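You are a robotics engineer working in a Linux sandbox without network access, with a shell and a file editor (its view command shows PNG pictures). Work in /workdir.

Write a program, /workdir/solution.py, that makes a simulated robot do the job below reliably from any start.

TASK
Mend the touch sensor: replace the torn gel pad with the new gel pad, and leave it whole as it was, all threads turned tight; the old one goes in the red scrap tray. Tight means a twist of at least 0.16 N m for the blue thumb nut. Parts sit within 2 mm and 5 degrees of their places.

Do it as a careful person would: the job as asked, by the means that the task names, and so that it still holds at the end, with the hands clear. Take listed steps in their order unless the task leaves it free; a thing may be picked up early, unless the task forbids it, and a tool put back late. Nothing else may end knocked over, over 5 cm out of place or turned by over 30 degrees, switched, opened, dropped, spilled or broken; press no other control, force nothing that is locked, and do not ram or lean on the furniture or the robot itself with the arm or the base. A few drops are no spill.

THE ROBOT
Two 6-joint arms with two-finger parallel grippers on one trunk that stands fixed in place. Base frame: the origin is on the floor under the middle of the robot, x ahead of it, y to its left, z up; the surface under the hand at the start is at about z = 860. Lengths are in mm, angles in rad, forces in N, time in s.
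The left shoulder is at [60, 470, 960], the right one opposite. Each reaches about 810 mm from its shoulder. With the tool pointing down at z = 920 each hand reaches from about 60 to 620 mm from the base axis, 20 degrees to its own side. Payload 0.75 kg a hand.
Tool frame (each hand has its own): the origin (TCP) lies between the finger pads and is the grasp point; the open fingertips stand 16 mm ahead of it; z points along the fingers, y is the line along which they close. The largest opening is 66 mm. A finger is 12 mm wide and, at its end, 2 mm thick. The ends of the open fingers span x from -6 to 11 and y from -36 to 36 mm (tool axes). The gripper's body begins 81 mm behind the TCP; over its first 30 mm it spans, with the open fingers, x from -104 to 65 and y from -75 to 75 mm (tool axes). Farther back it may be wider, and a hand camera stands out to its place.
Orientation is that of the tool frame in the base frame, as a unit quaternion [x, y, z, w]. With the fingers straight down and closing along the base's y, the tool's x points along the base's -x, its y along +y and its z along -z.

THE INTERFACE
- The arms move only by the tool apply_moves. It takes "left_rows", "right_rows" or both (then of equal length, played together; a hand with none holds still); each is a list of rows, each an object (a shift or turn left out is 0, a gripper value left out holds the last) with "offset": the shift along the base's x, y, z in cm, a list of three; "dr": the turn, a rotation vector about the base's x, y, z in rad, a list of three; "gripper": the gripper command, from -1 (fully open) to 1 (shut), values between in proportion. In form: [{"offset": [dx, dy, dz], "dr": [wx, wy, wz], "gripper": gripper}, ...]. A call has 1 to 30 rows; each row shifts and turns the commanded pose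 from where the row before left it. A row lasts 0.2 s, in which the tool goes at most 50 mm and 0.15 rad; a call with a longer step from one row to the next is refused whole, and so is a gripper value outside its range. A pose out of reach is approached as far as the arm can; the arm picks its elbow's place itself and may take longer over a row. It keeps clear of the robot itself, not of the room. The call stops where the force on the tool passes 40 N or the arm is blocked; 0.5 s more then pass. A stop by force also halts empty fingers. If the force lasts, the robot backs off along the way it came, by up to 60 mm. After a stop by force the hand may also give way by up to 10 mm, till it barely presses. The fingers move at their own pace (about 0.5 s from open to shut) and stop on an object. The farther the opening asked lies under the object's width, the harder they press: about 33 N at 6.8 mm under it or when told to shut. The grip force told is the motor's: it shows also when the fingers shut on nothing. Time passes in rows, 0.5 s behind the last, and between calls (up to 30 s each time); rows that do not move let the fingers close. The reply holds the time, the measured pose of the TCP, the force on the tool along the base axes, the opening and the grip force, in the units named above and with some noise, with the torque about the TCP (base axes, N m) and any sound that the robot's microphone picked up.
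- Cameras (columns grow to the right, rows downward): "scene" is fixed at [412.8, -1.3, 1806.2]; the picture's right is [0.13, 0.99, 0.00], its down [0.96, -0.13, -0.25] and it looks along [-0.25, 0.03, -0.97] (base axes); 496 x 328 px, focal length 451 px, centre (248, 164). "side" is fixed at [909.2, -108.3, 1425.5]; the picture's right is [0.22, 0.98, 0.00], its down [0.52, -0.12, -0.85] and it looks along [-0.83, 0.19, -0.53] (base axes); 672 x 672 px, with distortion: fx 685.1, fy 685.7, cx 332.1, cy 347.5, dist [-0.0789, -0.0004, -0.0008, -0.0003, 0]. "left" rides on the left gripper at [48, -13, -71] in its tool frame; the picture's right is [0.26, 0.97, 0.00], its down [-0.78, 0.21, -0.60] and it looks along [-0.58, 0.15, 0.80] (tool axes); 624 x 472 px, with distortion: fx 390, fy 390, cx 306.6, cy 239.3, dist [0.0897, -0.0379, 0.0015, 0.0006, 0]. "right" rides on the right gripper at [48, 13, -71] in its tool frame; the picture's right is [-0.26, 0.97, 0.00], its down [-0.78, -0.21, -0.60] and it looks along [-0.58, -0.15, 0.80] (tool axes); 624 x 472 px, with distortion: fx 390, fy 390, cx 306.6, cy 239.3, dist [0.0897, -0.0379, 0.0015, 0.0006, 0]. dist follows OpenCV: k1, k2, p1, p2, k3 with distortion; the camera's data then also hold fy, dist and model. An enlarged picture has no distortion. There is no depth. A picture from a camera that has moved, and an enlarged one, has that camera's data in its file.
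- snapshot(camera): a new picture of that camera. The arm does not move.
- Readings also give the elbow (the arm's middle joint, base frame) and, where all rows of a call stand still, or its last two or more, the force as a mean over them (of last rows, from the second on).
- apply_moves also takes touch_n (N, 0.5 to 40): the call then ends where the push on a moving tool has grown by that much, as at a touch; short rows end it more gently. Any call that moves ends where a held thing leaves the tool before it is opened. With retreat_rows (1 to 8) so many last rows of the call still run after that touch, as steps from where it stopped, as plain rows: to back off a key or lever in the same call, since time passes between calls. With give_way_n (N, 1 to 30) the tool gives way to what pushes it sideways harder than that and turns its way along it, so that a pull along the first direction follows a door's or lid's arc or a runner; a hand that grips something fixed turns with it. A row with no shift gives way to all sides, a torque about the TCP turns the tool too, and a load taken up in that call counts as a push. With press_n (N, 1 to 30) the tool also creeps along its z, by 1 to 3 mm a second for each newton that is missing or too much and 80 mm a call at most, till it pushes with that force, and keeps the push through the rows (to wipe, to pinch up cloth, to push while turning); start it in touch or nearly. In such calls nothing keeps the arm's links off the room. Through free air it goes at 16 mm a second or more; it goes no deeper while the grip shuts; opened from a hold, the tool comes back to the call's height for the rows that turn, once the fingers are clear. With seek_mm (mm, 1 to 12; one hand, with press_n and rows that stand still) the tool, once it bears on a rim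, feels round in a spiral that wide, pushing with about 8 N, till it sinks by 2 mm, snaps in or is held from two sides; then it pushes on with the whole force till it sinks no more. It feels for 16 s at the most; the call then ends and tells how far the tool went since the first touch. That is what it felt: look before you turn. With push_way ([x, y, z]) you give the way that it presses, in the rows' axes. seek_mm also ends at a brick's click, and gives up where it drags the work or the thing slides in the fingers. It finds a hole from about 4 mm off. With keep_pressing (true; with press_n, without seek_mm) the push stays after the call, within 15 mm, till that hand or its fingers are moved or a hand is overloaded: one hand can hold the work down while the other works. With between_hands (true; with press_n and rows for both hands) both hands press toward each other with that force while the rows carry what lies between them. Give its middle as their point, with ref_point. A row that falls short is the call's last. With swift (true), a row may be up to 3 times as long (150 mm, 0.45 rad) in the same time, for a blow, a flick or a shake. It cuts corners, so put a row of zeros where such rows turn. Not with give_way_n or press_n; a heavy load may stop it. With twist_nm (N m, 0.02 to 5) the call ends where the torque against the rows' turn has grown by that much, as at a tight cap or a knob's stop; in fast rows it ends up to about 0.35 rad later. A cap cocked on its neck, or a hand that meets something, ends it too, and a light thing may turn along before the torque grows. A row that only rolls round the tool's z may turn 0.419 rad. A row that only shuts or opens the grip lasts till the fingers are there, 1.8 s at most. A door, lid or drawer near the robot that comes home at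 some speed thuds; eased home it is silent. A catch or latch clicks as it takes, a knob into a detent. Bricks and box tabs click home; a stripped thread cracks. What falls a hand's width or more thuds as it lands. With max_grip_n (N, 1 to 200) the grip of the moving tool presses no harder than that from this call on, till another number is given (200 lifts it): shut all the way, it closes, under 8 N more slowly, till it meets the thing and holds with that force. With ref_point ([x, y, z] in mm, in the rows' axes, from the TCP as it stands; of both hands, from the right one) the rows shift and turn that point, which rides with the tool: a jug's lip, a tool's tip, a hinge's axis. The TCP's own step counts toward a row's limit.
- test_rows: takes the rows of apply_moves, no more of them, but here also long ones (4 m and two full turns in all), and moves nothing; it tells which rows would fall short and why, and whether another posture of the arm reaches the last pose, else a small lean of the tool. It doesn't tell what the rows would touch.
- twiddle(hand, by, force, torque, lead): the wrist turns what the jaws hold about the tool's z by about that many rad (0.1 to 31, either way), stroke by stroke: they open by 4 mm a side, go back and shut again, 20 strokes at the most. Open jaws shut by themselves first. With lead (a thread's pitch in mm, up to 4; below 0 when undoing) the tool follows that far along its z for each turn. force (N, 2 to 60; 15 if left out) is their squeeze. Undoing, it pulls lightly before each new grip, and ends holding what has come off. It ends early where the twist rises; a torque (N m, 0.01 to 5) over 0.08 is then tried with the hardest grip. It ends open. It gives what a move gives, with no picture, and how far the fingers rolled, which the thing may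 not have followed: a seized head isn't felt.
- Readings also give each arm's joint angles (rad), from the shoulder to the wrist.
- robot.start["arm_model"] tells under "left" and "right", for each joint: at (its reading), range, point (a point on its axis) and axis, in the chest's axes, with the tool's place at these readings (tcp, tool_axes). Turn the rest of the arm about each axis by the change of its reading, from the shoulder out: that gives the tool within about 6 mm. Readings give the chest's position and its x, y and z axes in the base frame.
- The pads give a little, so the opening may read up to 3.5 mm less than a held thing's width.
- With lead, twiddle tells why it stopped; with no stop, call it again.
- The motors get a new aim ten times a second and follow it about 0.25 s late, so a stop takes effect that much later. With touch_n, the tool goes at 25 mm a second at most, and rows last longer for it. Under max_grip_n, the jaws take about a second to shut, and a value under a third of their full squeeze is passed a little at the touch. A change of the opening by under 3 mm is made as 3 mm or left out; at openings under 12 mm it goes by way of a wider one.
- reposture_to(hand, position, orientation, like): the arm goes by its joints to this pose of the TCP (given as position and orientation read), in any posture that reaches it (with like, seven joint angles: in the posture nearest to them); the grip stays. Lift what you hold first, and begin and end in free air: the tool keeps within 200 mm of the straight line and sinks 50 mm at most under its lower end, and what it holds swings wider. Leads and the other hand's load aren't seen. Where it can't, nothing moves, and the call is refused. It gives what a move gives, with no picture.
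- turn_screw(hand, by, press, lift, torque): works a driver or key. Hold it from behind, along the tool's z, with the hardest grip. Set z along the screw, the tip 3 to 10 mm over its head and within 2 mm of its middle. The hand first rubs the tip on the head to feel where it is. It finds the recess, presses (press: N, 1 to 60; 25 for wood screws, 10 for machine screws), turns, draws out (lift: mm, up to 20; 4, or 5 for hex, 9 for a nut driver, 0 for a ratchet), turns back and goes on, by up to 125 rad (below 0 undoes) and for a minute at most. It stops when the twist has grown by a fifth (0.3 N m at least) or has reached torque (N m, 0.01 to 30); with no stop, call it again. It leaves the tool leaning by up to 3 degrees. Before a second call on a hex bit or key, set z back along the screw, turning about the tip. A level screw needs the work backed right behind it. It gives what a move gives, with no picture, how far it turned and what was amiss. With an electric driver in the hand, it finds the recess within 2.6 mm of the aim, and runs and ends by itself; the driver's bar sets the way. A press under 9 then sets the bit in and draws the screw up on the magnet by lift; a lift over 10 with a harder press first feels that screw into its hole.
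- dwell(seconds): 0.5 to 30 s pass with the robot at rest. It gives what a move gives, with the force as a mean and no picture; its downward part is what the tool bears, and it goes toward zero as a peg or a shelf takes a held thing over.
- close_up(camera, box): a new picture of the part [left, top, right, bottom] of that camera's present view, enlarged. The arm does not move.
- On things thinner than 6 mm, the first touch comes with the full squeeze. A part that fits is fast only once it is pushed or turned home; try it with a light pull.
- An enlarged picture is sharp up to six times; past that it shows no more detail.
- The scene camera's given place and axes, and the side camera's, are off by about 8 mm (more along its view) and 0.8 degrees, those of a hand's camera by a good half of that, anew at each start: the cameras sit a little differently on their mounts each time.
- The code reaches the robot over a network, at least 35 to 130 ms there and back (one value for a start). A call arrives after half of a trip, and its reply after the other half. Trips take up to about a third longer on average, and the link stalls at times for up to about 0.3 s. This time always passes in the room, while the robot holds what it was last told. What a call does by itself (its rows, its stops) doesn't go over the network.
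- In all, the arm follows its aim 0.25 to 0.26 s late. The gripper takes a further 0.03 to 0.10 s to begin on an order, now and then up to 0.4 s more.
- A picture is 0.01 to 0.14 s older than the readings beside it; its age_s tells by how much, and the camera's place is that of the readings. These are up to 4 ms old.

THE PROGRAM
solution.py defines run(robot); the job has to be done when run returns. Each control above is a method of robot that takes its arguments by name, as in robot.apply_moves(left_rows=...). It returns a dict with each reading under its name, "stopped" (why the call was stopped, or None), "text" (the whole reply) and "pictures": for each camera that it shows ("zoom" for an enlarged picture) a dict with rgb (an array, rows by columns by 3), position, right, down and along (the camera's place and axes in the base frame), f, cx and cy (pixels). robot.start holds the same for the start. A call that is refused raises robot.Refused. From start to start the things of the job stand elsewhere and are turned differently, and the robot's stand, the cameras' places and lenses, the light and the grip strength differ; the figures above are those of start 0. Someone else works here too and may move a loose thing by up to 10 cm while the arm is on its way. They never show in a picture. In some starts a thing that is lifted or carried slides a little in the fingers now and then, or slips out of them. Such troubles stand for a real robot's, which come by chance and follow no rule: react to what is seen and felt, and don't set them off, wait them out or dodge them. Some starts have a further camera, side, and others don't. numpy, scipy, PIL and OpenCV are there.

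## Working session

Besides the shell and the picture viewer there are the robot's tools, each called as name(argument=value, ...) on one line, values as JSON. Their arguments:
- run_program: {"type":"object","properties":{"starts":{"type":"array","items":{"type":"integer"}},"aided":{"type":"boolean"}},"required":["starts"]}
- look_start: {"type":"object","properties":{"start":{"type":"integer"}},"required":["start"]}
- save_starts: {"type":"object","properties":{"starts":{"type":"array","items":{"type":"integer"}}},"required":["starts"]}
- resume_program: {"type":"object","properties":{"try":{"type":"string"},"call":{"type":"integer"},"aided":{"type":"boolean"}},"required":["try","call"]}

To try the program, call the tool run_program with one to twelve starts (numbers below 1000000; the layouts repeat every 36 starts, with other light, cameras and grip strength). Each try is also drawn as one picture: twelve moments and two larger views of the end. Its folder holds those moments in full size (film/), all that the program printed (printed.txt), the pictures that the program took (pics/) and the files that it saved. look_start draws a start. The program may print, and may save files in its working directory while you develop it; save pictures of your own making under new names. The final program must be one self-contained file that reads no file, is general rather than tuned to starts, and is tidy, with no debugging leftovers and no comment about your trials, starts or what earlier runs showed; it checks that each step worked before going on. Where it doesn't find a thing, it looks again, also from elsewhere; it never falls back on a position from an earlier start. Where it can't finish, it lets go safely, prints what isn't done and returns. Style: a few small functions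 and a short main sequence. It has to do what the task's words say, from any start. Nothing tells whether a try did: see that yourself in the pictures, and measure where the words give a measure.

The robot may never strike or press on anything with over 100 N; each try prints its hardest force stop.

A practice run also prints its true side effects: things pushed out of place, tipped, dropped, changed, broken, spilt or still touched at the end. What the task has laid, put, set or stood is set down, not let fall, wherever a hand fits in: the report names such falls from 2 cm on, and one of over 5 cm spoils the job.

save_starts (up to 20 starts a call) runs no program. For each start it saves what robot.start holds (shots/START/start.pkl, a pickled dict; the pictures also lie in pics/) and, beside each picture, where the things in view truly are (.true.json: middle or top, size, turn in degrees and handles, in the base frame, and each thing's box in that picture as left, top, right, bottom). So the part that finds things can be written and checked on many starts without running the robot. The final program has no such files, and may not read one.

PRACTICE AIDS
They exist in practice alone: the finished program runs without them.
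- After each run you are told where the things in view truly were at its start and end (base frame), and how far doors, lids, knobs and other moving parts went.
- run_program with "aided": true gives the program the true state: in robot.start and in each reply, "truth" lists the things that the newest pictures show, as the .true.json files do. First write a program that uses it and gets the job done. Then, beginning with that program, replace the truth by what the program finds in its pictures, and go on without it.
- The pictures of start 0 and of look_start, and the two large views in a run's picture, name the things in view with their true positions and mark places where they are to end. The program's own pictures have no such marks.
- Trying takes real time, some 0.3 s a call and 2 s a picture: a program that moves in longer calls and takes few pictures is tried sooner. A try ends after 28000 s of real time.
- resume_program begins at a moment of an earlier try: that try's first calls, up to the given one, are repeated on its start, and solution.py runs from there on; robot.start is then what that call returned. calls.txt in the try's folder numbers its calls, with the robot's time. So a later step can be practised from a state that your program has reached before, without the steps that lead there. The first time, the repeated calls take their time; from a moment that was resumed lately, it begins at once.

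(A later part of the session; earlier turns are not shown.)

```bash
cd /workdir; cat src/c_hand.py src/d_bench.py
```

```text
# ---------------------------------------------------------------- the hands

class Hand:
    """One arm. Its poses are the readings, with the skew that its camera finds taken out of the orientation."""
    SPAN, WRIST, CLEAR = 578.0, 200.0, TABLE + TIP + 125

    def __init__(self, robot, side):
        self.robot, self.side, self.reply = robot, side, robot.start
        model = robot.start["arm_model"][side]
        self.shoulder = np.add(model["point"][1], robot.start["chest position"])
        self.roll_sense = -np.sign(np.dot(model["axis"][6], model["tool_axes"][2]))
        self.skew, self.aim = np.eye(3), DOWN
        self.told_mount, self.mount = inv(self.pose) @ camera_place(robot.start["pictures"][side]), None
        self.held, self.grip = None, None

    def reading(self, name):
        return np.array(self.reply[f"{self.side}_{name}"], float)

    def outward(self, position):
        """The turn about the upright that points the base's x from the shoulder to a position."""
        return turn([0, 0, np.arctan2(position[1] - self.shoulder[1], position[0] - self.shoulder[0])])

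    def skew_at(self, position):
        return self.outward(position) @ self.skew @ self.outward(position).T

    @property
    def read_pose(self):
        return pose(self.reading("position"), Rotation.from_quat(self.reading("orientation")).as_matrix())

    @property
    def pose(self):
        T = self.read_pose
        return pose(T[:3, 3], self.skew_at(T[:3, 3]) @ T[:3, :3])

    @property
    def opening(self):
        return float(self.reading("gripper_width"))

    @property
    def wound(self):
        return self.roll_sense * self.reading("joint angles")[6]

    def wind(self, T):
        """The wrist's roll at a tool pose."""
        return yaw_of(pose(rotation=self.outward(T[:3, 3]).T @ T[:3, :3] @ DOWN))

    def distance(self, T):
        return norm(T[:2, 3] - self.shoulder[:2])

    def leaning(self, T, pivot=None):
        """T, leant outward about a pivot as far as it takes to reach it with ease."""
        pivot = (T if pivot is None else pivot)[:3, 3]
        leans = Rotation.from_rotvec(np.outer(np.arange(0, -0.8, -0.02), self.outward(pivot)[:, 1]))
        wrists = pivot + leans.apply(apply(T, [0, 0, -self.WRIST]) - pivot)
        lean = leans[np.argmin(norm(wrists - self.shoulder, axis=1).clip(min=self.SPAN))].as_matrix()
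        return pose(pivot + lean @ (T[:3, 3] - pivot), lean @ T[:3, :3])

    def play(self, rows, **options):
        """Run the rows, and tell whether the touch, twist or seat that the options wait for ended them."""
        for i in range(0, len(rows), 30):
            self.reply = self.robot.apply_moves(**{self.side + "_rows": rows[i:i + 30]}, **options)
            why = self.reply["stopped"] or ""
            for row in rows[i:i + 30]:
                self.aim = turn(row.get("dr", [0, 0, 0])) @ self.aim
            if "now the measured" in why:
                self.aim = self.read_pose[:3, :3]
            if "asked" in why or "seek_mm" in options:
                return True
            if why:
                raise Mishap(f"the {self.side} hand {why}")
        return False

    def shift(self, step, pace=35.0, swing=0.13, rest=0, **options):
        step = np.r_[step, 0, 0, 0][:6]
        count = int(max(norm(step[:3]) / pace, norm(step[3:]) / swing)) + 1
        unit = np.repeat([0.1, 0.001], 3)
        parts = np.diff(np.round(np.linspace(0, step, count + 1) / unit) * unit, axis=0)
        rows = [{"offset": list(part[:3] / 10), "dr": list(part[3:])} for part in parts]
        return self.play(rows + [{"offset": [0, 0, 0]}] * rest, **options)

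    def move(self, goal, pace=35.0):
        goal = pose(goal[:3, 3], self.skew_at(goal[:3, 3]).T @ goal[:3, :3])
        self.shift(step_to(goal, pose(self.reading("position"), self.aim)), pace, rest=1)

    def roll(self, goal, swing=0.41, step=(0, 0, 0), **options):
        """Turn the wrist to this roll, which grows anticlockwise as seen from above."""
        return self.shift(np.r_[step, (self.wound - goal) * self.aim[:, 2]], swing=swing, **options)

    def rise(self):
        if self.pose[2, 3] < self.CLEAR - 12:
            self.move(self.leaning(raised(self.pose, self.CLEAR + 6 - self.pose[2, 3])), 20)

    def travel(self, goal):
        """Go to a pose, above everything on the table unless it is close by."""
        if apart(goal, self.pose) > 25 or abs(self.wind(goal) - self.wound) > 0.4:
            self.rise()
            if abs(self.wind(goal) - self.wound) > 0.6:
                self.roll(self.wind(goal))
            if goal[2, 3] < self.CLEAR - 12:
                self.move(self.leaning(raised(goal, self.CLEAR - goal[2, 3])))
        self.move(self.leaning(goal), 25)

    def aside(self):
        goal = pose(self.shoulder + [200, 0, 170], DOWN)
        if apart(goal, self.pose) > 25:
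            self.travel(goal)

    def glide(self, goal, within=1.0):
        """Come down on a position, mending on the way the sideways miss that the joints' friction leaves."""
        for _ in range(12):
            miss = goal[:3, 3] - self.pose[:3, 3]
            if miss[2] > -1.5 and (norm(miss[:2]) < within or miss[2] > 2):
                break
            self.shift(np.r_[0.7 * miss[:2], np.clip(miss[2], min(-4, 0.5 * miss[2]), 0)], 8)

    def touch_down(self, goal):
        """Lower the tool till it touches, and tell how far above the goal it stays."""
        gap = self.pose[2, 3] - goal[2, 3]
        for _ in range(4):
            self.shift([0, 0, -gap - 18], 3, touch_n=5)
            before, gap = gap, self.pose[2, 3] - goal[2, 3]
            if gap < 2 or gap > before - 0.5:
                break
        return gap

    def jaws(self, opening, **options):
        self.play([{"gripper": 1 - min(opening, 66) / 33}], **options)

    def shut_on(self, thing, force=200):
        self.jaws(0, max_grip_n=force)
        if not self.feels(thing):
            raise Mishap(f"the fingers missed the {thing.name}")

    def feels(self, thing):
        return any(-4.5 < self.opening - width < 2.5 for _, width in thing.grips)

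    def view(self):
        """A picture from the hand's camera, whose place on the hand is found once from the fingers' outline."""
        picture = self.robot.snapshot(camera=self.side)["pictures"][self.side]
        if self.mount is None:
            shifts = grid(*[np.arange(-9, 9.1, 1.2)] * 2, np.arange(-18, 18.1, 2)) @ self.told_mount[:3, :3].T
            view = View(picture, self.told_mount)
            T, _ = view.locate(fingers(self.opening), [pose()], shifts, np.repeat([8, 0.006], 3), (8, 5, 3, 2))
            self.mount = inv(T) @ self.told_mount
        tool = camera_place(picture) @ inv(self.told_mount)
        view = View(picture, pose(tool[:3, 3], self.skew_at(tool[:3, 3]) @ tool[:3, :3]) @ self.mount)
        view.tool = view.place @ inv(self.mount)
        view.cover(fingers(self.opening), view.tool)
        return view

    def straighten(self, view, T, trust):
        """A thing that stands level was seen at T: learn the skew from its tilt, and give its level pose."""
        here, fix = view.tool[:3, 3], turn(trust * np.cross(T[:3, 2], [0, 0, 1]))
        self.skew = self.outward(here).T @ fix @ self.outward(here) @ self.skew
        swing = pose(here - fix @ here, fix)
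        view.place = swing @ view.place
        return level((swing @ T)[:3, 3], yaw_of(T))


# ---------------------------------------------------------------- the things on the table

class Thing:
    """`face` is the colour, size and height of the face that it is known by; the fingertips go `hold` above its foot."""

    def __init__(self, name, shape, face, hold=0.0, widths=(), seat=None, fitted=False):
        self.name, self.shape, self.face, self.hold, self.seat, self.fitted = name, shape, face, hold, seat, fitted
        self.grips = [(np.pi * (k / len(widths) + half), width) for k, width in enumerate(widths) for half in (0, 1)]
        self.place, self.lost, self.turns = None, False, 0.0

    @property
    def rest(self):
        """Where it lies on the sensor; a nut stands higher by the turns that it is undone."""
        return np.add(self.seat, [0, 0, PITCH * np.clip(self.turns, 0, THREAD)])


class Bench:
    """What is known of the things and of the free room between them."""
    CORNER, CELL, CELLS = np.array([100.0, -700.0]), 4.0, (160, 350)

    def __init__(self, robot):
        self.robot, self.hands = robot, [Hand(robot, "left"), Hand(robot, "right")]
        self.sensor = Thing("sensor", BODY, (GREY, (123, 83), 18), 28, [44])
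        self.tray = Thing("tray", TRAY, (RED, (110, 85), 20))
        self.bezel = Thing("bezel", BEZEL, (GREEN, (110, 44), 7), 2.5, [44], (0, 0, 66), True)
        self.nuts = [Thing("nut", NUT, (BLUE, (23, 23), 11), 5, [22, 22], (x, 0, 74), True) for x in STUDS]
        self.old = Thing("torn pad", PAD, (GREY, (38, 32), 16), 10.5, [30, 36], (0, 0, 50), True)
        self.new = Thing("new pad", PAD, (PALE_BLUE, (38, 32), 13), 10.5, [30, 36], (0, 0, 50))
        self.things = [self.sensor, self.tray, self.bezel, *self.nuts, self.old, self.new]
        self.hand, self.room, self.pulled = None, None, np.zeros(3)

    def standing(self):
        return [thing for thing in self.things if not thing.fitted and all(hand.held is not thing for hand in self.hands)]

    def shape(self, thing):
        fitted = [part for part in self.things if part.fitted and thing is self.sensor]
        return thing.shape + [prism.moved(*part.rest) for part in fitted for prism in part.shape]

    def put(self, thing, T):
        """Note a thing's place; the sensor and its parts move as one, and each of two like ends keeps its name."""
        if thing.fitted:
            thing, T = self.sensor, shifted(self.sensor.place, (T - thing.place)[:3, 3])
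        if thing.place is not None and T[:3, 0] @ thing.place[:3, 0] < 0:
            T = T @ level(yaw=np.pi)
        thing.place, thing.lost = T, False
        for part in self.things:
            if part.fitted and self.sensor.place is not None:
                part.place = self.sensor.place @ level(part.rest)

    def spot(self, view, thing):
        """Places where the thing's colour shows and no other thing is known to be."""
        colour, size, z = thing.face
        if thing is self.sensor and self.bezel.fitted:
            colour, size, z = GREEN, self.bezel.face[1], 73
        others = [other.place for other in self.standing() if other not in (thing, self.tray) and other.shape is thing.shape
                  and other.place is not None and not other.lost]
        places = [raised(T, -z) for T in view.patches(colour, size, TABLE + z)]
        return [T for T in places if all(apart(T, other) > 25 for other in others)
                and (thing.place is None or apart(T, thing.place) < 350)][:3]

    def outlooks(self):
        """Views of the whole table: from above with the arms out of the way, and then from the hands."""
        for hand in self.hands:
            hand.aside()
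        picture = self.robot.snapshot(camera="scene")["pictures"]["scene"]
        yield View(picture, camera_place(picture))
        for hand in self.hands:
            for angle in np.sign(hand.shoulder[1]) * np.array([-1.1, -0.6, 0]):
                hand.travel(level(hand.shoulder, angle) @ pose((260, 0, 150), DOWN))
                yield hand.view()

    def survey(self):
        """Find the things whose place is not known, and map the clear wood round them."""
        for count, view in enumerate(self.outlooks()):
            for thing in self.standing():
                places = self.spot(view, thing) if thing.place is None or thing.lost else []
                if places:
                    self.put(thing, places[0])
            if count == 0:
                self.map_room(view)
            missing = [thing.name for thing in self.standing() if thing.place is None or thing.lost]
            if not missing:
                return
        raise Mishap(f"the {missing[0]} is not to be seen")

    def map_room(self, view):
        for thing in self.standing():
            for T in self.spot(view, thing)[:1]:
                view.cover([prism for prism in self.shape(thing) if prism.solid], T, 6)
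        x, y = (self.CORNER[k] + self.CELL * np.arange(self.CELLS[k]) for k in (0, 1))
        pixels = view.project(grid(x, y, [TABLE])).reshape(len(y), len(x), 2)
        top = view.read(cv2.medianBlur(view.rgb, 5), pixels, cv2.BORDER_CONSTANT)
        rough = cv2.morphologyEx(np.log(top[..., 1] + np.float32(15)), cv2.MORPH_GRADIENT, np.ones((2, 2))) > 0.12
        taken = (rough | (coloured(top, WOOD) == 0)) * view.read(view.free, pixels)
        clear = cv2.blur(taken.astype(np.float32), (7, 7)) < 0.3
        self.room = cv2.distanceTransform(clear.astype(np.uint8), cv2.DIST_L2, 5).T * self.CELL

    def crowding(self, points, spared=(), margin=14.0):
        """How far these points reach into the space round other things."""
        cells = ((points[:, :2] - self.CORNER) / self.CELL).astype(int).clip(0, np.subtract(self.CELLS, 1))
        clutter = ((margin - self.room[tuple(cells.T)]).clip(min=0) * (points[:, 2] < TABLE + 60)).sum()
        return clutter + sum(prism.depth(apply(inv(thing.place), points), margin) for thing in self.standing()
                             if thing not in spared for prism in self.shape(thing) if prism.solid)

    def least_crowded(self, options, points_of, spared=()):
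        """The first option that is clear, or else the clearest."""
        costs = []
        for option in options:
            costs.append(self.crowding(points_of(option), spared))
            if costs[-1] == 0:
                break
        return options[int(np.argmin(costs))]

    def sight(self, hand, thing, wide=False):
        """Measure a thing's place, and that of what the hand holds, in a new picture from the hand."""
        view = hand.view()
        if hand.held:
            slides = grid(np.arange(-6, 6.1, 1.5), [-1.5, 0, 1.5], np.arange(-6, 6.1, 3)) @ view.tool[:3, :3].T
            T, match = view.locate(hand.held.shape, [view.tool @ hand.grip], slides, np.repeat([5, 0.03], 3))
            if match < MATCH:
                raise Mishap(f"the {hand.held.name} is not seen in the fingers")
            hand.grip = inv(view.tool) @ T
            view.cover(hand.held.shape, T)
        shape, loosely = self.shape(thing), (np.repeat([15, 0.08], 3), (12, 8, 5, 3, 2))
        if wide:
            T, match = view.locate(shape, [thing.place @ level(yaw=yaw) for yaw in (0, -0.1, 0.1)], spread(27, 3), *loosely)
            starts = [T @ level(yaw=np.pi * k / 20) for T in self.spot(view, thing) for k in range(20)] if match < 0.7 else []
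            if starts:
                T, match = max((T, match), view.locate(shape, starts, spread(12, 3), *loosely), key=lambda fit: fit[1])
        else:
            T, match = view.locate(shape, [thing.place], spread(7.5, 1.5), [4, 4, 4, 0.012, 0.012, 0.06])
        if match < MATCH:
            thing.lost = wide
            raise Mishap(f"the {thing.name} is not where it was")
        self.put(thing, hand.straighten(view, T, min(1.0, thing.face[1][0] / 110)))
        return view

    def check_seat(self, view, part):
        T, match = view.locate(part.shape, [part.place], grid([-1, 1], [-1, 1], np.arange(0, 16, 1.5)), np.repeat([3, 0.05], 3))
        if match < MATCH or norm(step_to(T, part.place)[:3]) > 2.5:
            part.fitted, part.place = part in self.nuts, level(T[:3, 3], yaw_of(T))
            raise Mishap(f"the {part.name} does not sit in its place")

    def look_over(self, hand, thing):
        """Look down on a thing from above everything, and follow it if it has been moved."""
        for other in self.hands:
            if other is not hand:
                other.aside()
        stand_off = pose((25, -35 * np.sign(hand.told_mount[1, 3]) if hand.held else 0, 0))
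        for _ in range(3):
            before = thing.place
            looks = [tool_at(before, 135, yaw) @ stand_off for yaw in (np.pi / 2, -np.pi / 2)]
            hand.travel(hand.leaning(min(looks, key=lambda T: abs(hand.wind(T))), before))
            self.sight(hand, thing, wide=True)
            if apart(before, thing.place) < 35:
                return
```

```bash
cd /workdir; cat src/e_job.py; cat dev/harness.py; cat build.sh lg.sh
```

```text
# ---------------------------------------------------------------- picking and placing

def corners(thing, T):
    return apply(T, np.vstack([prism.corners for prism in thing.shape] + [np.zeros((1, 3))]))


def reach_round(bench, hand, thing):
    """Bring the open fingers down on both sides of a thing."""
    whole = bench.sensor if thing.fitted else thing
    hand.jaws(66)
    bench.look_over(hand, whole)

    def tool(height, grip):
        return hand.leaning(tool_at(thing.place, height, grip[0]), raised(thing.place, thing.hold))

    grips = sorted(thing.grips, key=lambda grip: abs(hand.wind(tool(0, grip))) + (grip[1] - thing.grips[0][1]) / 3)
    grip = bench.least_crowded(grips, lambda grip: apply(tool(thing.hold, grip), hand_hull(grip[1] + 14)), [whole])
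    for _ in range(2):
        hover = tool(max(prism.top for prism in bench.shape(thing)) + 14, grip)
        hand.travel(hover)
        bench.sight(hand, whole)
        if apart(hand.pose, tool(hover[2, 3] - thing.place[2, 3] - TIP, grip)) < 6:
            break
    hand.jaws(grip[1] + (22 if thing is bench.sensor else 13))
    hand.glide(tool(thing.hold, grip))
    hand.shift([0, 0, 2])


def lift(hand, thing):
    hand.shut_on(thing)
    hand.held, hand.grip, thing.fitted = thing, inv(hand.pose) @ thing.place, False
    hand.shift([0, 0, 35], 5)
    if not hand.feels(thing):
        raise Mishap(f"the {thing.name} slipped")


def take(bench, hand, thing):
    if hand.held is not thing:
        reach_round(bench, hand, thing)
        lift(hand, thing)


def open_up(hand):
    """Open the fingers a little, back them off, and open them wide."""
    hand.jaws(hand.opening + 13, max_grip_n=200)
    hand.shift(-35 * hand.pose[:3, 2], 8)
    hand.jaws(66)


def let_go(hand):
    thing, hand.held = hand.held, None
    thing.place = level((hand.pose @ hand.grip)[:3, 3], yaw_of(hand.pose @ hand.grip))
    open_up(hand)


def carrying(hand, position, wind):
    """The tool's pose that sets the held thing down at a position."""
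    T = pose(position, hand.outward(position) @ turn([0, 0, wind]) @ DOWN)
    T = shifted(T, position - (T @ hand.grip)[:3, 3])
    T = hand.leaning(T, pose(position))
    return raised(T, position[2] - corners(hand.held, T @ hand.grip)[:, 2].min())


def load(hand, T):
    """Points on the hand and on what it holds, with the tool at T."""
    return np.vstack([apply(T, hand_hull(hand.opening + 13)), corners(hand.held, T @ hand.grip)])


def set_down(bench, hand, T):
    thing = hand.held
    hand.travel(raised(T, 14))
    hand.glide(raised(T, 10), 3)
    if hand.touch_down(T) > 12:
        raise Mishap(f"something is in the way of the {thing.name}")
    let_go(hand)
    bench.sight(hand, thing, wide=True)


def park(bench, hand, taker):
    """Set the held thing down on clear table, where the taker reaches it."""
    def cost(spot):
        T = pose(spot)
        return 3 * max(taker.distance(T), 500) + max(hand.distance(T), 500) + 0.1 * apart(T, bench.sensor.place)

    def points_of(option):
        pick = taker.leaning(pose(option[0] + [0, 0, hand.held.hold + TIP], taker.outward(option[0]) @ DOWN))
        return np.vstack([load(hand, carrying(hand, *option)), apply(pick, hand_hull(50))])

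    spots = sorted(grid(np.arange(200, 560, 12), np.arange(-480, 481, 12), [TABLE - 2]), key=cost)
    spots = [spot for spot in spots if bench.crowding(spot[None] + [0, 0, 5], margin=35) == 0][:300]
    option = bench.least_crowded([(spot, wind) for spot in spots for wind in (0, -0.8, 0.8)], points_of)
    set_down(bench, hand, carrying(hand, *option))


def fetch(bench, hand, thing, reach):
    """Take a thing; one that lies farther off than reach is first set down nearer, by the hand that gets at it."""
    if hand.held is not thing and hand.distance(thing.place) > reach:
        giver = min(bench.hands, key=lambda other: (other.held is not thing, other.distance(thing.place)))
        take(bench, giver, thing)
        park(bench, giver, hand)
    take(bench, hand, thing)


def offer(bench, part, entry):
    """Bring a held part over the rim that it has to pass, `entry` above its rest; gives the tool's pose at that rest."""
    hand = bench.hand
    bench.look_over(hand, bench.sensor)
    if norm(hand.grip[:2, 2]) > 0.1 or norm(hand.grip[:2, 3]) > (3 if part in bench.nuts else 6):
        park(bench, hand, hand)
        raise Mishap(f"the {part.name} has slid in the fingers")

    def seated(yaw):
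        return bench.sensor.place @ level(part.rest, yaw) @ inv(hand.grip)

    if part in bench.nuts:
        yaws = yaw_of(pose(rotation=DOWN) @ hand.grip) + np.array([-np.pi / 2, np.pi / 2])
        yaw = max(yaws, key=lambda yaw: (hand.wind(seated(yaw)) + 3.6) % (2 * np.pi))
    else:
        yaw = min((0, np.pi), key=lambda yaw: abs(hand.wind(seated(yaw))) + yaw / 2)
    hand.travel(raised(seated(yaw), entry + 28))
    for gap in (15, 2.5):
        bench.sight(hand, bench.sensor)
        hand.shift(step_to(seated(yaw), hand.pose) * [0, 0, 0, 0, 0, 1])
        goal = shifted(hand.pose, apply(bench.sensor.place, part.rest) - (hand.pose @ hand.grip)[:3, 3])
        hand.glide(raised(goal, entry + gap), 0.6)
    return goal


def fit(bench, part, entry):
    """Put a pad or the bezel in its place on the sensor."""
    hand = bench.hand
    if not part.fitted:
        fetch(bench, hand, part, 550)
        goal = offer(bench, part, entry)
        if hand.touch_down(goal) > 3:
            hand.shift([0, 0, 0], press_n=8, seek_mm=4)
            if hand.touch_down(goal) > 3:
                raise Mishap(f"the {part.name} does not go in")
        let_go(hand)
        part.fitted = True
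    else:
        bench.look_over(hand, bench.sensor)
    bench.check_seat(bench.sight(hand, bench.sensor), part)


# ---------------------------------------------------------------- the nuts

def regrip(bench, nut, roll):
    """Take a new grip at this roll, centred on the nut by sight."""
    hand = bench.hand
    hand.jaws(35)
    hand.roll(roll)
    for _ in range(4):
        bench.sight(hand, nut)
        miss = nut.place[:3, 3] - apply(hand.pose, [0.7, 0, nut.hold + TIP])
        if norm(miss * [1, 1, 0.6]) < 2:
            break
        hand.shift(0.8 * miss)
    hand.shut_on(nut)


def stroke(hand, nut, roll, **options):
    """Turn the gripped nut with the wrist, and tell whether its twist ended that."""
    before = hand.wound
    stopped = hand.roll(roll, **options)
    nut.turns += (hand.wound - before) / (2 * np.pi)
    return stopped


def comes_off(hand, nut):
    """Lift with the weakest grip: a free nut comes along, a threaded one lets the fingers slide off."""
    hand.shut_on(nut, 2)
    with suppress(Mishap):
        hand.shift([0, 0, 25], 3)
    nut.fitted = not hand.feels(nut)
    hand.held = None if nut.fitted else nut
    if nut.fitted:
        open_up(hand)
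    else:
        hand.shut_on(nut)
    return not nut.fitted


def undo(bench, nut):
    hand = bench.hand
    if nut.fitted:
        reach_round(bench, hand, nut)
        nut.turns = min(nut.turns, THREAD)
        while nut.turns < THREAD + 0.3:
            regrip(bench, nut, -ROLL)
            stroke(hand, nut, ROLL)
        hand.grip = inv(tool_at(pose(), nut.hold))
        if not comes_off(hand, nut):
            raise Mishap("the nut is still on its thread")
    if hand.held:
        park(bench, hand, hand)


def start_nut(bench, nut):
    """Set a nut on its stud and catch the thread."""
    hand = bench.hand
    if not nut.fitted:
        fetch(bench, hand, nut, 550)
        nut.turns = THREAD
        hand.touch_down(offer(bench, nut, 1))
        stroke(hand, nut, -2.85, swing=0.2, step=(0, 0, -5))
        if comes_off(hand, nut):
            raise Mishap("the nut has not caught the thread")


def run_down(bench, nut):
    """Screw a nut down till it bears on the bezel."""
    hand = bench.hand
    start_nut(bench, nut)
    reach_round(bench, hand, nut)
    for _ in range(12):
        regrip(bench, nut, ROLL)
        if stroke(hand, nut, -ROLL, twist_nm=0.08):
            nut.turns = 0
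            return open_up(hand)
    raise Mishap("the nut does not come to bear")


def tighten(bench, nut):
    hand = bench.hand
    reach_round(bench, hand, nut)
    hand.shut_on(nut)
    if not hand.roll(-ROLL, swing=0.04, twist_nm=TIGHT):
        raise Mishap("the nut is not tight yet")
    open_up(hand)


# ---------------------------------------------------------------- the job

def slide_sensor(bench, step):
    """Slide the sensor over the table by its housing."""
    hand = bench.hand
    reach_round(bench, hand, bench.sensor)
    hand.shut_on(bench.sensor)
    start, told, gone = hand.pose, np.zeros(3), np.zeros(3)
    for _ in range(4):
        if norm(step - gone) > 8:
            hand.shift(step - gone, 8)
            told, gone = told + step - gone, (hand.pose - start)[:3, 3] * [1, 1, 0]
    hand.shift(gone - told, 8)
    hand.jaws(66)
    bench.pulled = bench.pulled + gone
    bench.put(bench.sensor, shifted(bench.sensor.place, gone))
    hand.rise()


def sweep(bench, step):
    foot = np.vstack([np.c_[box(125, 85) * k, np.full(4, 10)] for k in grid([0, 0.5, 1], [0, 0.5, 1])])
    return np.vstack([apply(shifted(bench.sensor.place, part * step), foot) for part in (0.5, 0.75, 1)])


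def far_stud(hand, T):
    return max(hand.distance(T @ level((x, 0, 0))) for x in STUDS)


def pull_near(bench):
    """Choose the hand for the work, and pull the sensor toward it if it can't stand upright over both nuts."""
    sensor = bench.sensor
    hand = bench.hand = bench.hand or min(bench.hands, key=lambda hand: far_stud(hand, sensor.place))
    bench.look_over(hand, sensor)
    if far_stud(hand, sensor.place) > 538:
        steps = [step for step in sorted(spread(180, 6), key=norm) if far_stud(hand, shifted(sensor.place, step)) < 515]
        slide_sensor(bench, bench.least_crowded(steps, lambda step: sweep(bench, step), [sensor]))


def push_back(bench):
    if norm(bench.pulled) > 25:
        slide_sensor(bench, bench.pulled * (12 / norm(bench.pulled) - 1))


def open_bezel(bench):
    if bench.bezel.fitted:
        take(bench, bench.hand, bench.bezel)
    if bench.hand.held:
        park(bench, bench.hand, bench.hand)


def scrap(bench):
    tray, pad = bench.tray, bench.old
    hand = min(bench.hands, key=lambda hand: hand.distance(tray.place) - 1000 * (hand is bench.hand and hand.distance(tray.place) < 650))
    fetch(bench, hand, pad, 550 if pad.fitted else 620)
    bench.look_over(hand, tray)
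    options = [carrying(hand, tray.place[:3, 3] + [0, 0, 4], wind) for wind in (0, -0.8, 0.8, -1.6, 1.6)]
    set_down(bench, hand, bench.least_crowded(options, lambda T: load(hand, T), [tray]))
    if np.any(abs(inv(tray.place) @ pad.place)[:3, 3] > [45, 35, 12]):
        raise Mishap("the torn pad is not in the tray")


def recover(bench):
    """After a mishap: note what has left the fingers, get clear, and find what is lost."""
    for hand in bench.hands:
        hand.reply = bench.robot.dwell(seconds=0.5)
        if hand.held and not hand.feels(hand.held):
            hand.held.place, hand.held.lost, hand.held = level((*hand.pose[:2, 3], TABLE)), True, None
        if not hand.held and hand.opening < 64:
            open_up(hand)
        hand.rise()
    if any(thing.lost for thing in bench.things):
        bench.survey()


def attempt(bench, step, *things):
    for _ in range(5):
        try:
            step(bench, *things)
            return True
        except (Mishap, bench.robot.Refused) as trouble:
            print("Trouble:", trouble)
            with suppress(Mishap, bench.robot.Refused):
                recover(bench)
    return False


def retire(bench):
    """Set down whatever is still held, and take the hands away."""
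    for hand in bench.hands:
        if hand.held:
            park(bench, hand, hand)
        hand.aside()


def plan(bench):
    first, second = bench.nuts
    return [("find the things", Bench.survey),
            ("bring the sensor within reach", pull_near),
            ("undo the first nut", undo, first),
            ("undo the second nut", undo, second),
            ("take the bezel off", open_bezel),
            ("put the torn pad in the tray", scrap),
            ("fit the new pad", fit, bench.new, 5.6),
            ("put the bezel on", fit, bench.bezel, 15),
            ("put the first nut on", start_nut, first),
            ("run the second nut down", run_down, second),
            ("run the first nut down", run_down, first),
            ("tighten the second nut", tighten, second),
            ("tighten the first nut", tighten, first),
            ("put the sensor back", push_back)]


def run(robot):
    bench = Bench(robot)
    steps = plan(bench)
    while steps and attempt(bench, *steps[0][1:]):
        steps.pop(0)
    attempt(bench, retire)
    print("Not done: " + "; ".join(step[0] for step in steps) if steps else "The sensor is mended.")


# ================================================================ development harness
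import pickle, sys, traceback, time
np.set_printoptions(precision=1, suppress=True, linewidth=250)
_log = open('log.txt', 'w'); _pic = [0]
def note(*a): print(*[round(float(x), 2) if isinstance(x, (float, np.floating)) else x for x in a], file=_log, flush=True)
def brief(T): return f"[{T[0,3]:.1f} {T[1,3]:.1f} {T[2,3]-860:.1f} yaw {np.degrees(yaw_of(T)):.1f} tilt {np.degrees(T[0,2]):.1f} {np.degrees(T[1,2]):.1f}]"
def callers():
    f, names = sys._getframe(2), []
    while f and len(names) < 3:
        if f.f_code.co_name not in ('play', 'shift', '<lambda>', 'call', 'wrapped'): names.append(f.f_code.co_name)
        f = f.f_back
    return '<'.join(names)
class Proxy:
    def __init__(self, robot, start, count): self._r, self.start, self.Refused, self.count, self.truth = robot, start, robot.Refused, count, None
    def __getattr__(self, name):
        def call(**kw):
            r = getattr(self._r, name)(**kw); self.count += 1; self.truth = r.get('truth')
            if name == 'snapshot': return r
            for h in ('left', 'right'):
                if h + '_rows' in kw or kw.get('hand') == h:
                    rows = kw.get(h + '_rows', []); g = lambda k: np.array(r[f'{h}_{k}'])
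                    off = 10 * np.sum([x.get('offset', [0, 0, 0]) for x in rows], 0); dr = np.sum([x.get('dr', [0, 0, 0]) for x in rows], 0)
                    R = Rotation.from_quat(g('orientation')).as_matrix(); opts = {k: v for k, v in kw.items() if not k.endswith('_rows')}
                    more = ' | '.join(l for l in r['text'].split('\n') if l and not l.startswith(('left', 'right', 'chest', 't:')))
                    note(f"  {self.count} t{r['t']:.0f} {h[0]} {callers()} d{off} r{np.degrees(dr)} {opts or ''} -> p{g('position') - [0,0,876]} z{np.degrees(R[:2,2])} q{g('joint angles')[6]:.2f} f{g('contact_force')} tz{g('wrist_torque')[2]:.2f} w{g('gripper_width')} g{g('finger_force')}", more[:230])
            return r
        return call
_fits = []
_locate = View.locate
def locate(self, shape, starts, shifts, doubt, *a):
    T, m = _locate(self, shape, starts, shifts, doubt, *a)
    _fits.append(dict(view=self, shape=shape, starts=starts, shifts=shifts, doubt=doubt, T=T, match=m, free=self.free.copy())); return T, m
View.locate = locate
def overlay(fits, name):
    im = fits[-1]['view'].rgb[:, :, ::-1].copy()
    for k in fits:
        v = k['view']
        if isinstance(k['shape'][0], Finger): continue
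        free, v.free = v.free, k['free']; _, pix, n, seen = v.outline(k['shape'], k['T'], 1.2); v.free = free
        if seen.any():
            off, st = v.edge_near(pix[seen], n[seen], 2)
            for (u, w), g in zip(pix[seen], (abs(off) < 1) & (st > .054)): cv2.circle(im, (int(u + .5), int(w + .5)), 0 if g else 1, (0, 255, 255) if g else (0, 0, 255), -1)
    cv2.imwrite(name + '.jpg', im, [1, 92])
_sight = Bench.sight
def sight(self, hand, thing, *a, **kw):
    del _fits[:]; before = thing.place
    try: return _sight(self, hand, thing, *a, **kw)
    finally:
        if _fits:
            name = f"{self.robot.count:03d}_{thing.name.replace(' ', '_')}"; overlay(_fits, name); v = _fits[-1]['view']
            pickle.dump(dict(rgb=v.rgb, place=v.place, focal=v.focal, centre=v.centre, dist=v.distortion, tool=v.tool, w=hand.opening, thing=thing.name, held=hand.held and hand.held.name,
                fitted=[t.fitted for t in self.things], truth=self.robot.truth, fits=[{k: x for k, x in f.items() if k not in ('view', 'shape')} for f in _fits if not isinstance(f['shape'][0], Finger)]), open(name + '.pkl', 'wb'))
            note(f"SIGHT {name} {callers()} m", [round(float(f['match']), 2) for f in _fits], brief(thing.place), 'moved', (thing.place - before)[:3, 3], 'skew', np.degrees(Rotation.from_matrix(hand.skew).as_rotvec()),
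                 *(('grip', hand.grip[:3, 3], 'tilt', np.degrees(hand.grip[:2, 2])) if hand.held else ()))
            if self.robot.truth: note('   truth', *[f"{t['name'][:9]} {t['centre']} {t['yaw']} {t['tilt']};" for t in self.robot.truth if t['name'] in ('sensor body', 'bezel', 'blue thumb nut', 'gel pad', 'torn gel pad')])
Bench.sight = sight
_check = Bench.check_seat
def check_seat(self, view, part):
    before = part.place; del _fits[:]
    try: return _check(self, view, part)
    finally:
        overlay(_fits, f"{self.robot.count:03d}_seat_{part.name.replace(' ', '_')}"); d = inv(before) @ _fits[-1]['T']
        note(f"SIGHT {self.robot.count:03d}_seat {part.name} m", _fits[-1]['match'], 'off', d[:3, 3], 'tilt', np.degrees(d[:2, 2]))
Bench.check_seat = check_seat
def dump(bench):
    return dict(count=bench.robot.count, things=[{k: v for k, v in t.__dict__.items() if k in ('place', 'lost', 'turns', 'fitted')} for t in bench.things],
        hands=[dict({k: v for k, v in h.__dict__.items() if k in ('skew', 'aim', 'mount', 'grip')}, held=bench.things.index(h.held) if h.held else None) for h in bench.hands],
        bench={k: v for k, v in bench.__dict__.items() if isinstance(v, (np.ndarray, float, int))}, hand=bench.hands.index(bench.hand) if bench.hand else None, start=bench.robot.start)
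def restore(robot, k):
    bench = Bench(Proxy(robot, k['start'], k['count'])); bench.__dict__.update(k['bench'])
    reply = robot.start if 'left_position' in robot.start else bench.robot.dwell(seconds=.5)
    for t, d in zip(bench.things, k['things']): t.__dict__.update(d)
    for h, d in zip(bench.hands, k['hands']): h.__dict__.update(d); h.held = None if d['held'] is None else bench.things[d['held']]; h.reply = reply
    bench.hand = None if k['hand'] is None else bench.hands[k['hand']]
    return bench
def zoom(bench, p, tag, half=55):
    pic = bench.robot.start['pictures'].get('side')
    if pic:
        u, v = np.clip(View(pic, camera_place(pic)).project(np.array([p], float))[0], half, 672 - half)
        r = bench.robot.close_up(camera='side', box=[int(u - half), int(v - half), int(u + half), int(v + half)])
        cv2.imwrite(f'{bench.robot.count:03d}_side_{tag}.jpg', r['pictures']['zoom']['rgb'][:, :, ::-1], [1, 92])
_print = print
def print(*a, **kw):
    if 'file' not in kw: note('!!', *a)
    _print(*a, **kw)
def run(robot):
    first = 0
    if RESUME: first = RESUME[1]; bench = restore(robot, pickle.load(open(f'/workdir/runs/{RESUME[0]}/ck{first}.pkl', 'rb')))
    else: bench = Bench(Proxy(robot, {k: v for k, v in robot.start.items() if k != 'truth'}, 0))
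    try:
        for i, (name, *step) in enumerate(plan(bench)):
            if i < first: continue
            pickle.dump(dump(bench), open(f'ck{i}.pkl', 'wb')); note(f'=== STEP {i} {name} (call {bench.robot.count})')
            if i == STOP: return
            if not attempt(bench, *step): print('Not done:', name); break
        else: print('The sensor is mended.')
        pickle.dump(dump(bench), open('ck99.pkl', 'wb')); note(f'=== END (call {bench.robot.count})')
        EXTRA(bench)
        attempt(bench, retire)
    except Exception: print(traceback.format_exc()[-900:])
#!/bin/bash
# build.sh final | build.sh [RESUME] [STOP] [extra file]
cd /workdir
if [ "$1" = final ]; then cat src/*.py > solution.py; else
{ cat src/*.py; echo; echo "RESUME, STOP, EXTRA = ${1:-None}, ${2:-None}, lambda bench: None"; cat dev/harness.py; [ -n "$3" ] && cat $3; } > solution.py; fi
python3 -m py_compile solution.py && wc -l solution.py
#!/bin/bash
# lg.sh RUN  -> sights and steps ; lg.sh RUN A B -> all lines of calls A..B
f=$(ls -d /workdir/runs/$1*/ | head -1)log.txt
if [ -z "$2" ]; then grep -E "^(SIGHT|===|!!)" $f | sed -E 's/ tilt -?0.0 -?0.0\]/]/; s/<[a-z_]+ m/ m/' | cut -c1-200
else awk -v a=$2 -v b=$3 '/^  [0-9]/{n=$1} /^SIGHT/{n=substr($2,1,3)+0} n>=a&&n<=b' $f | sed -E 's/ r\[0. 0. 0.\] //; s/ tilt -?0.0 -?0.0\]/]/; s/ d\[0 0 0\]//; s/<[a-z_]+ (d\[|\{|->)/ \1/; s/  +/ /g; s/stopped in row/row/; s/\((left|right) hand\): //' | cut -c1-${4:-190}; fi
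```

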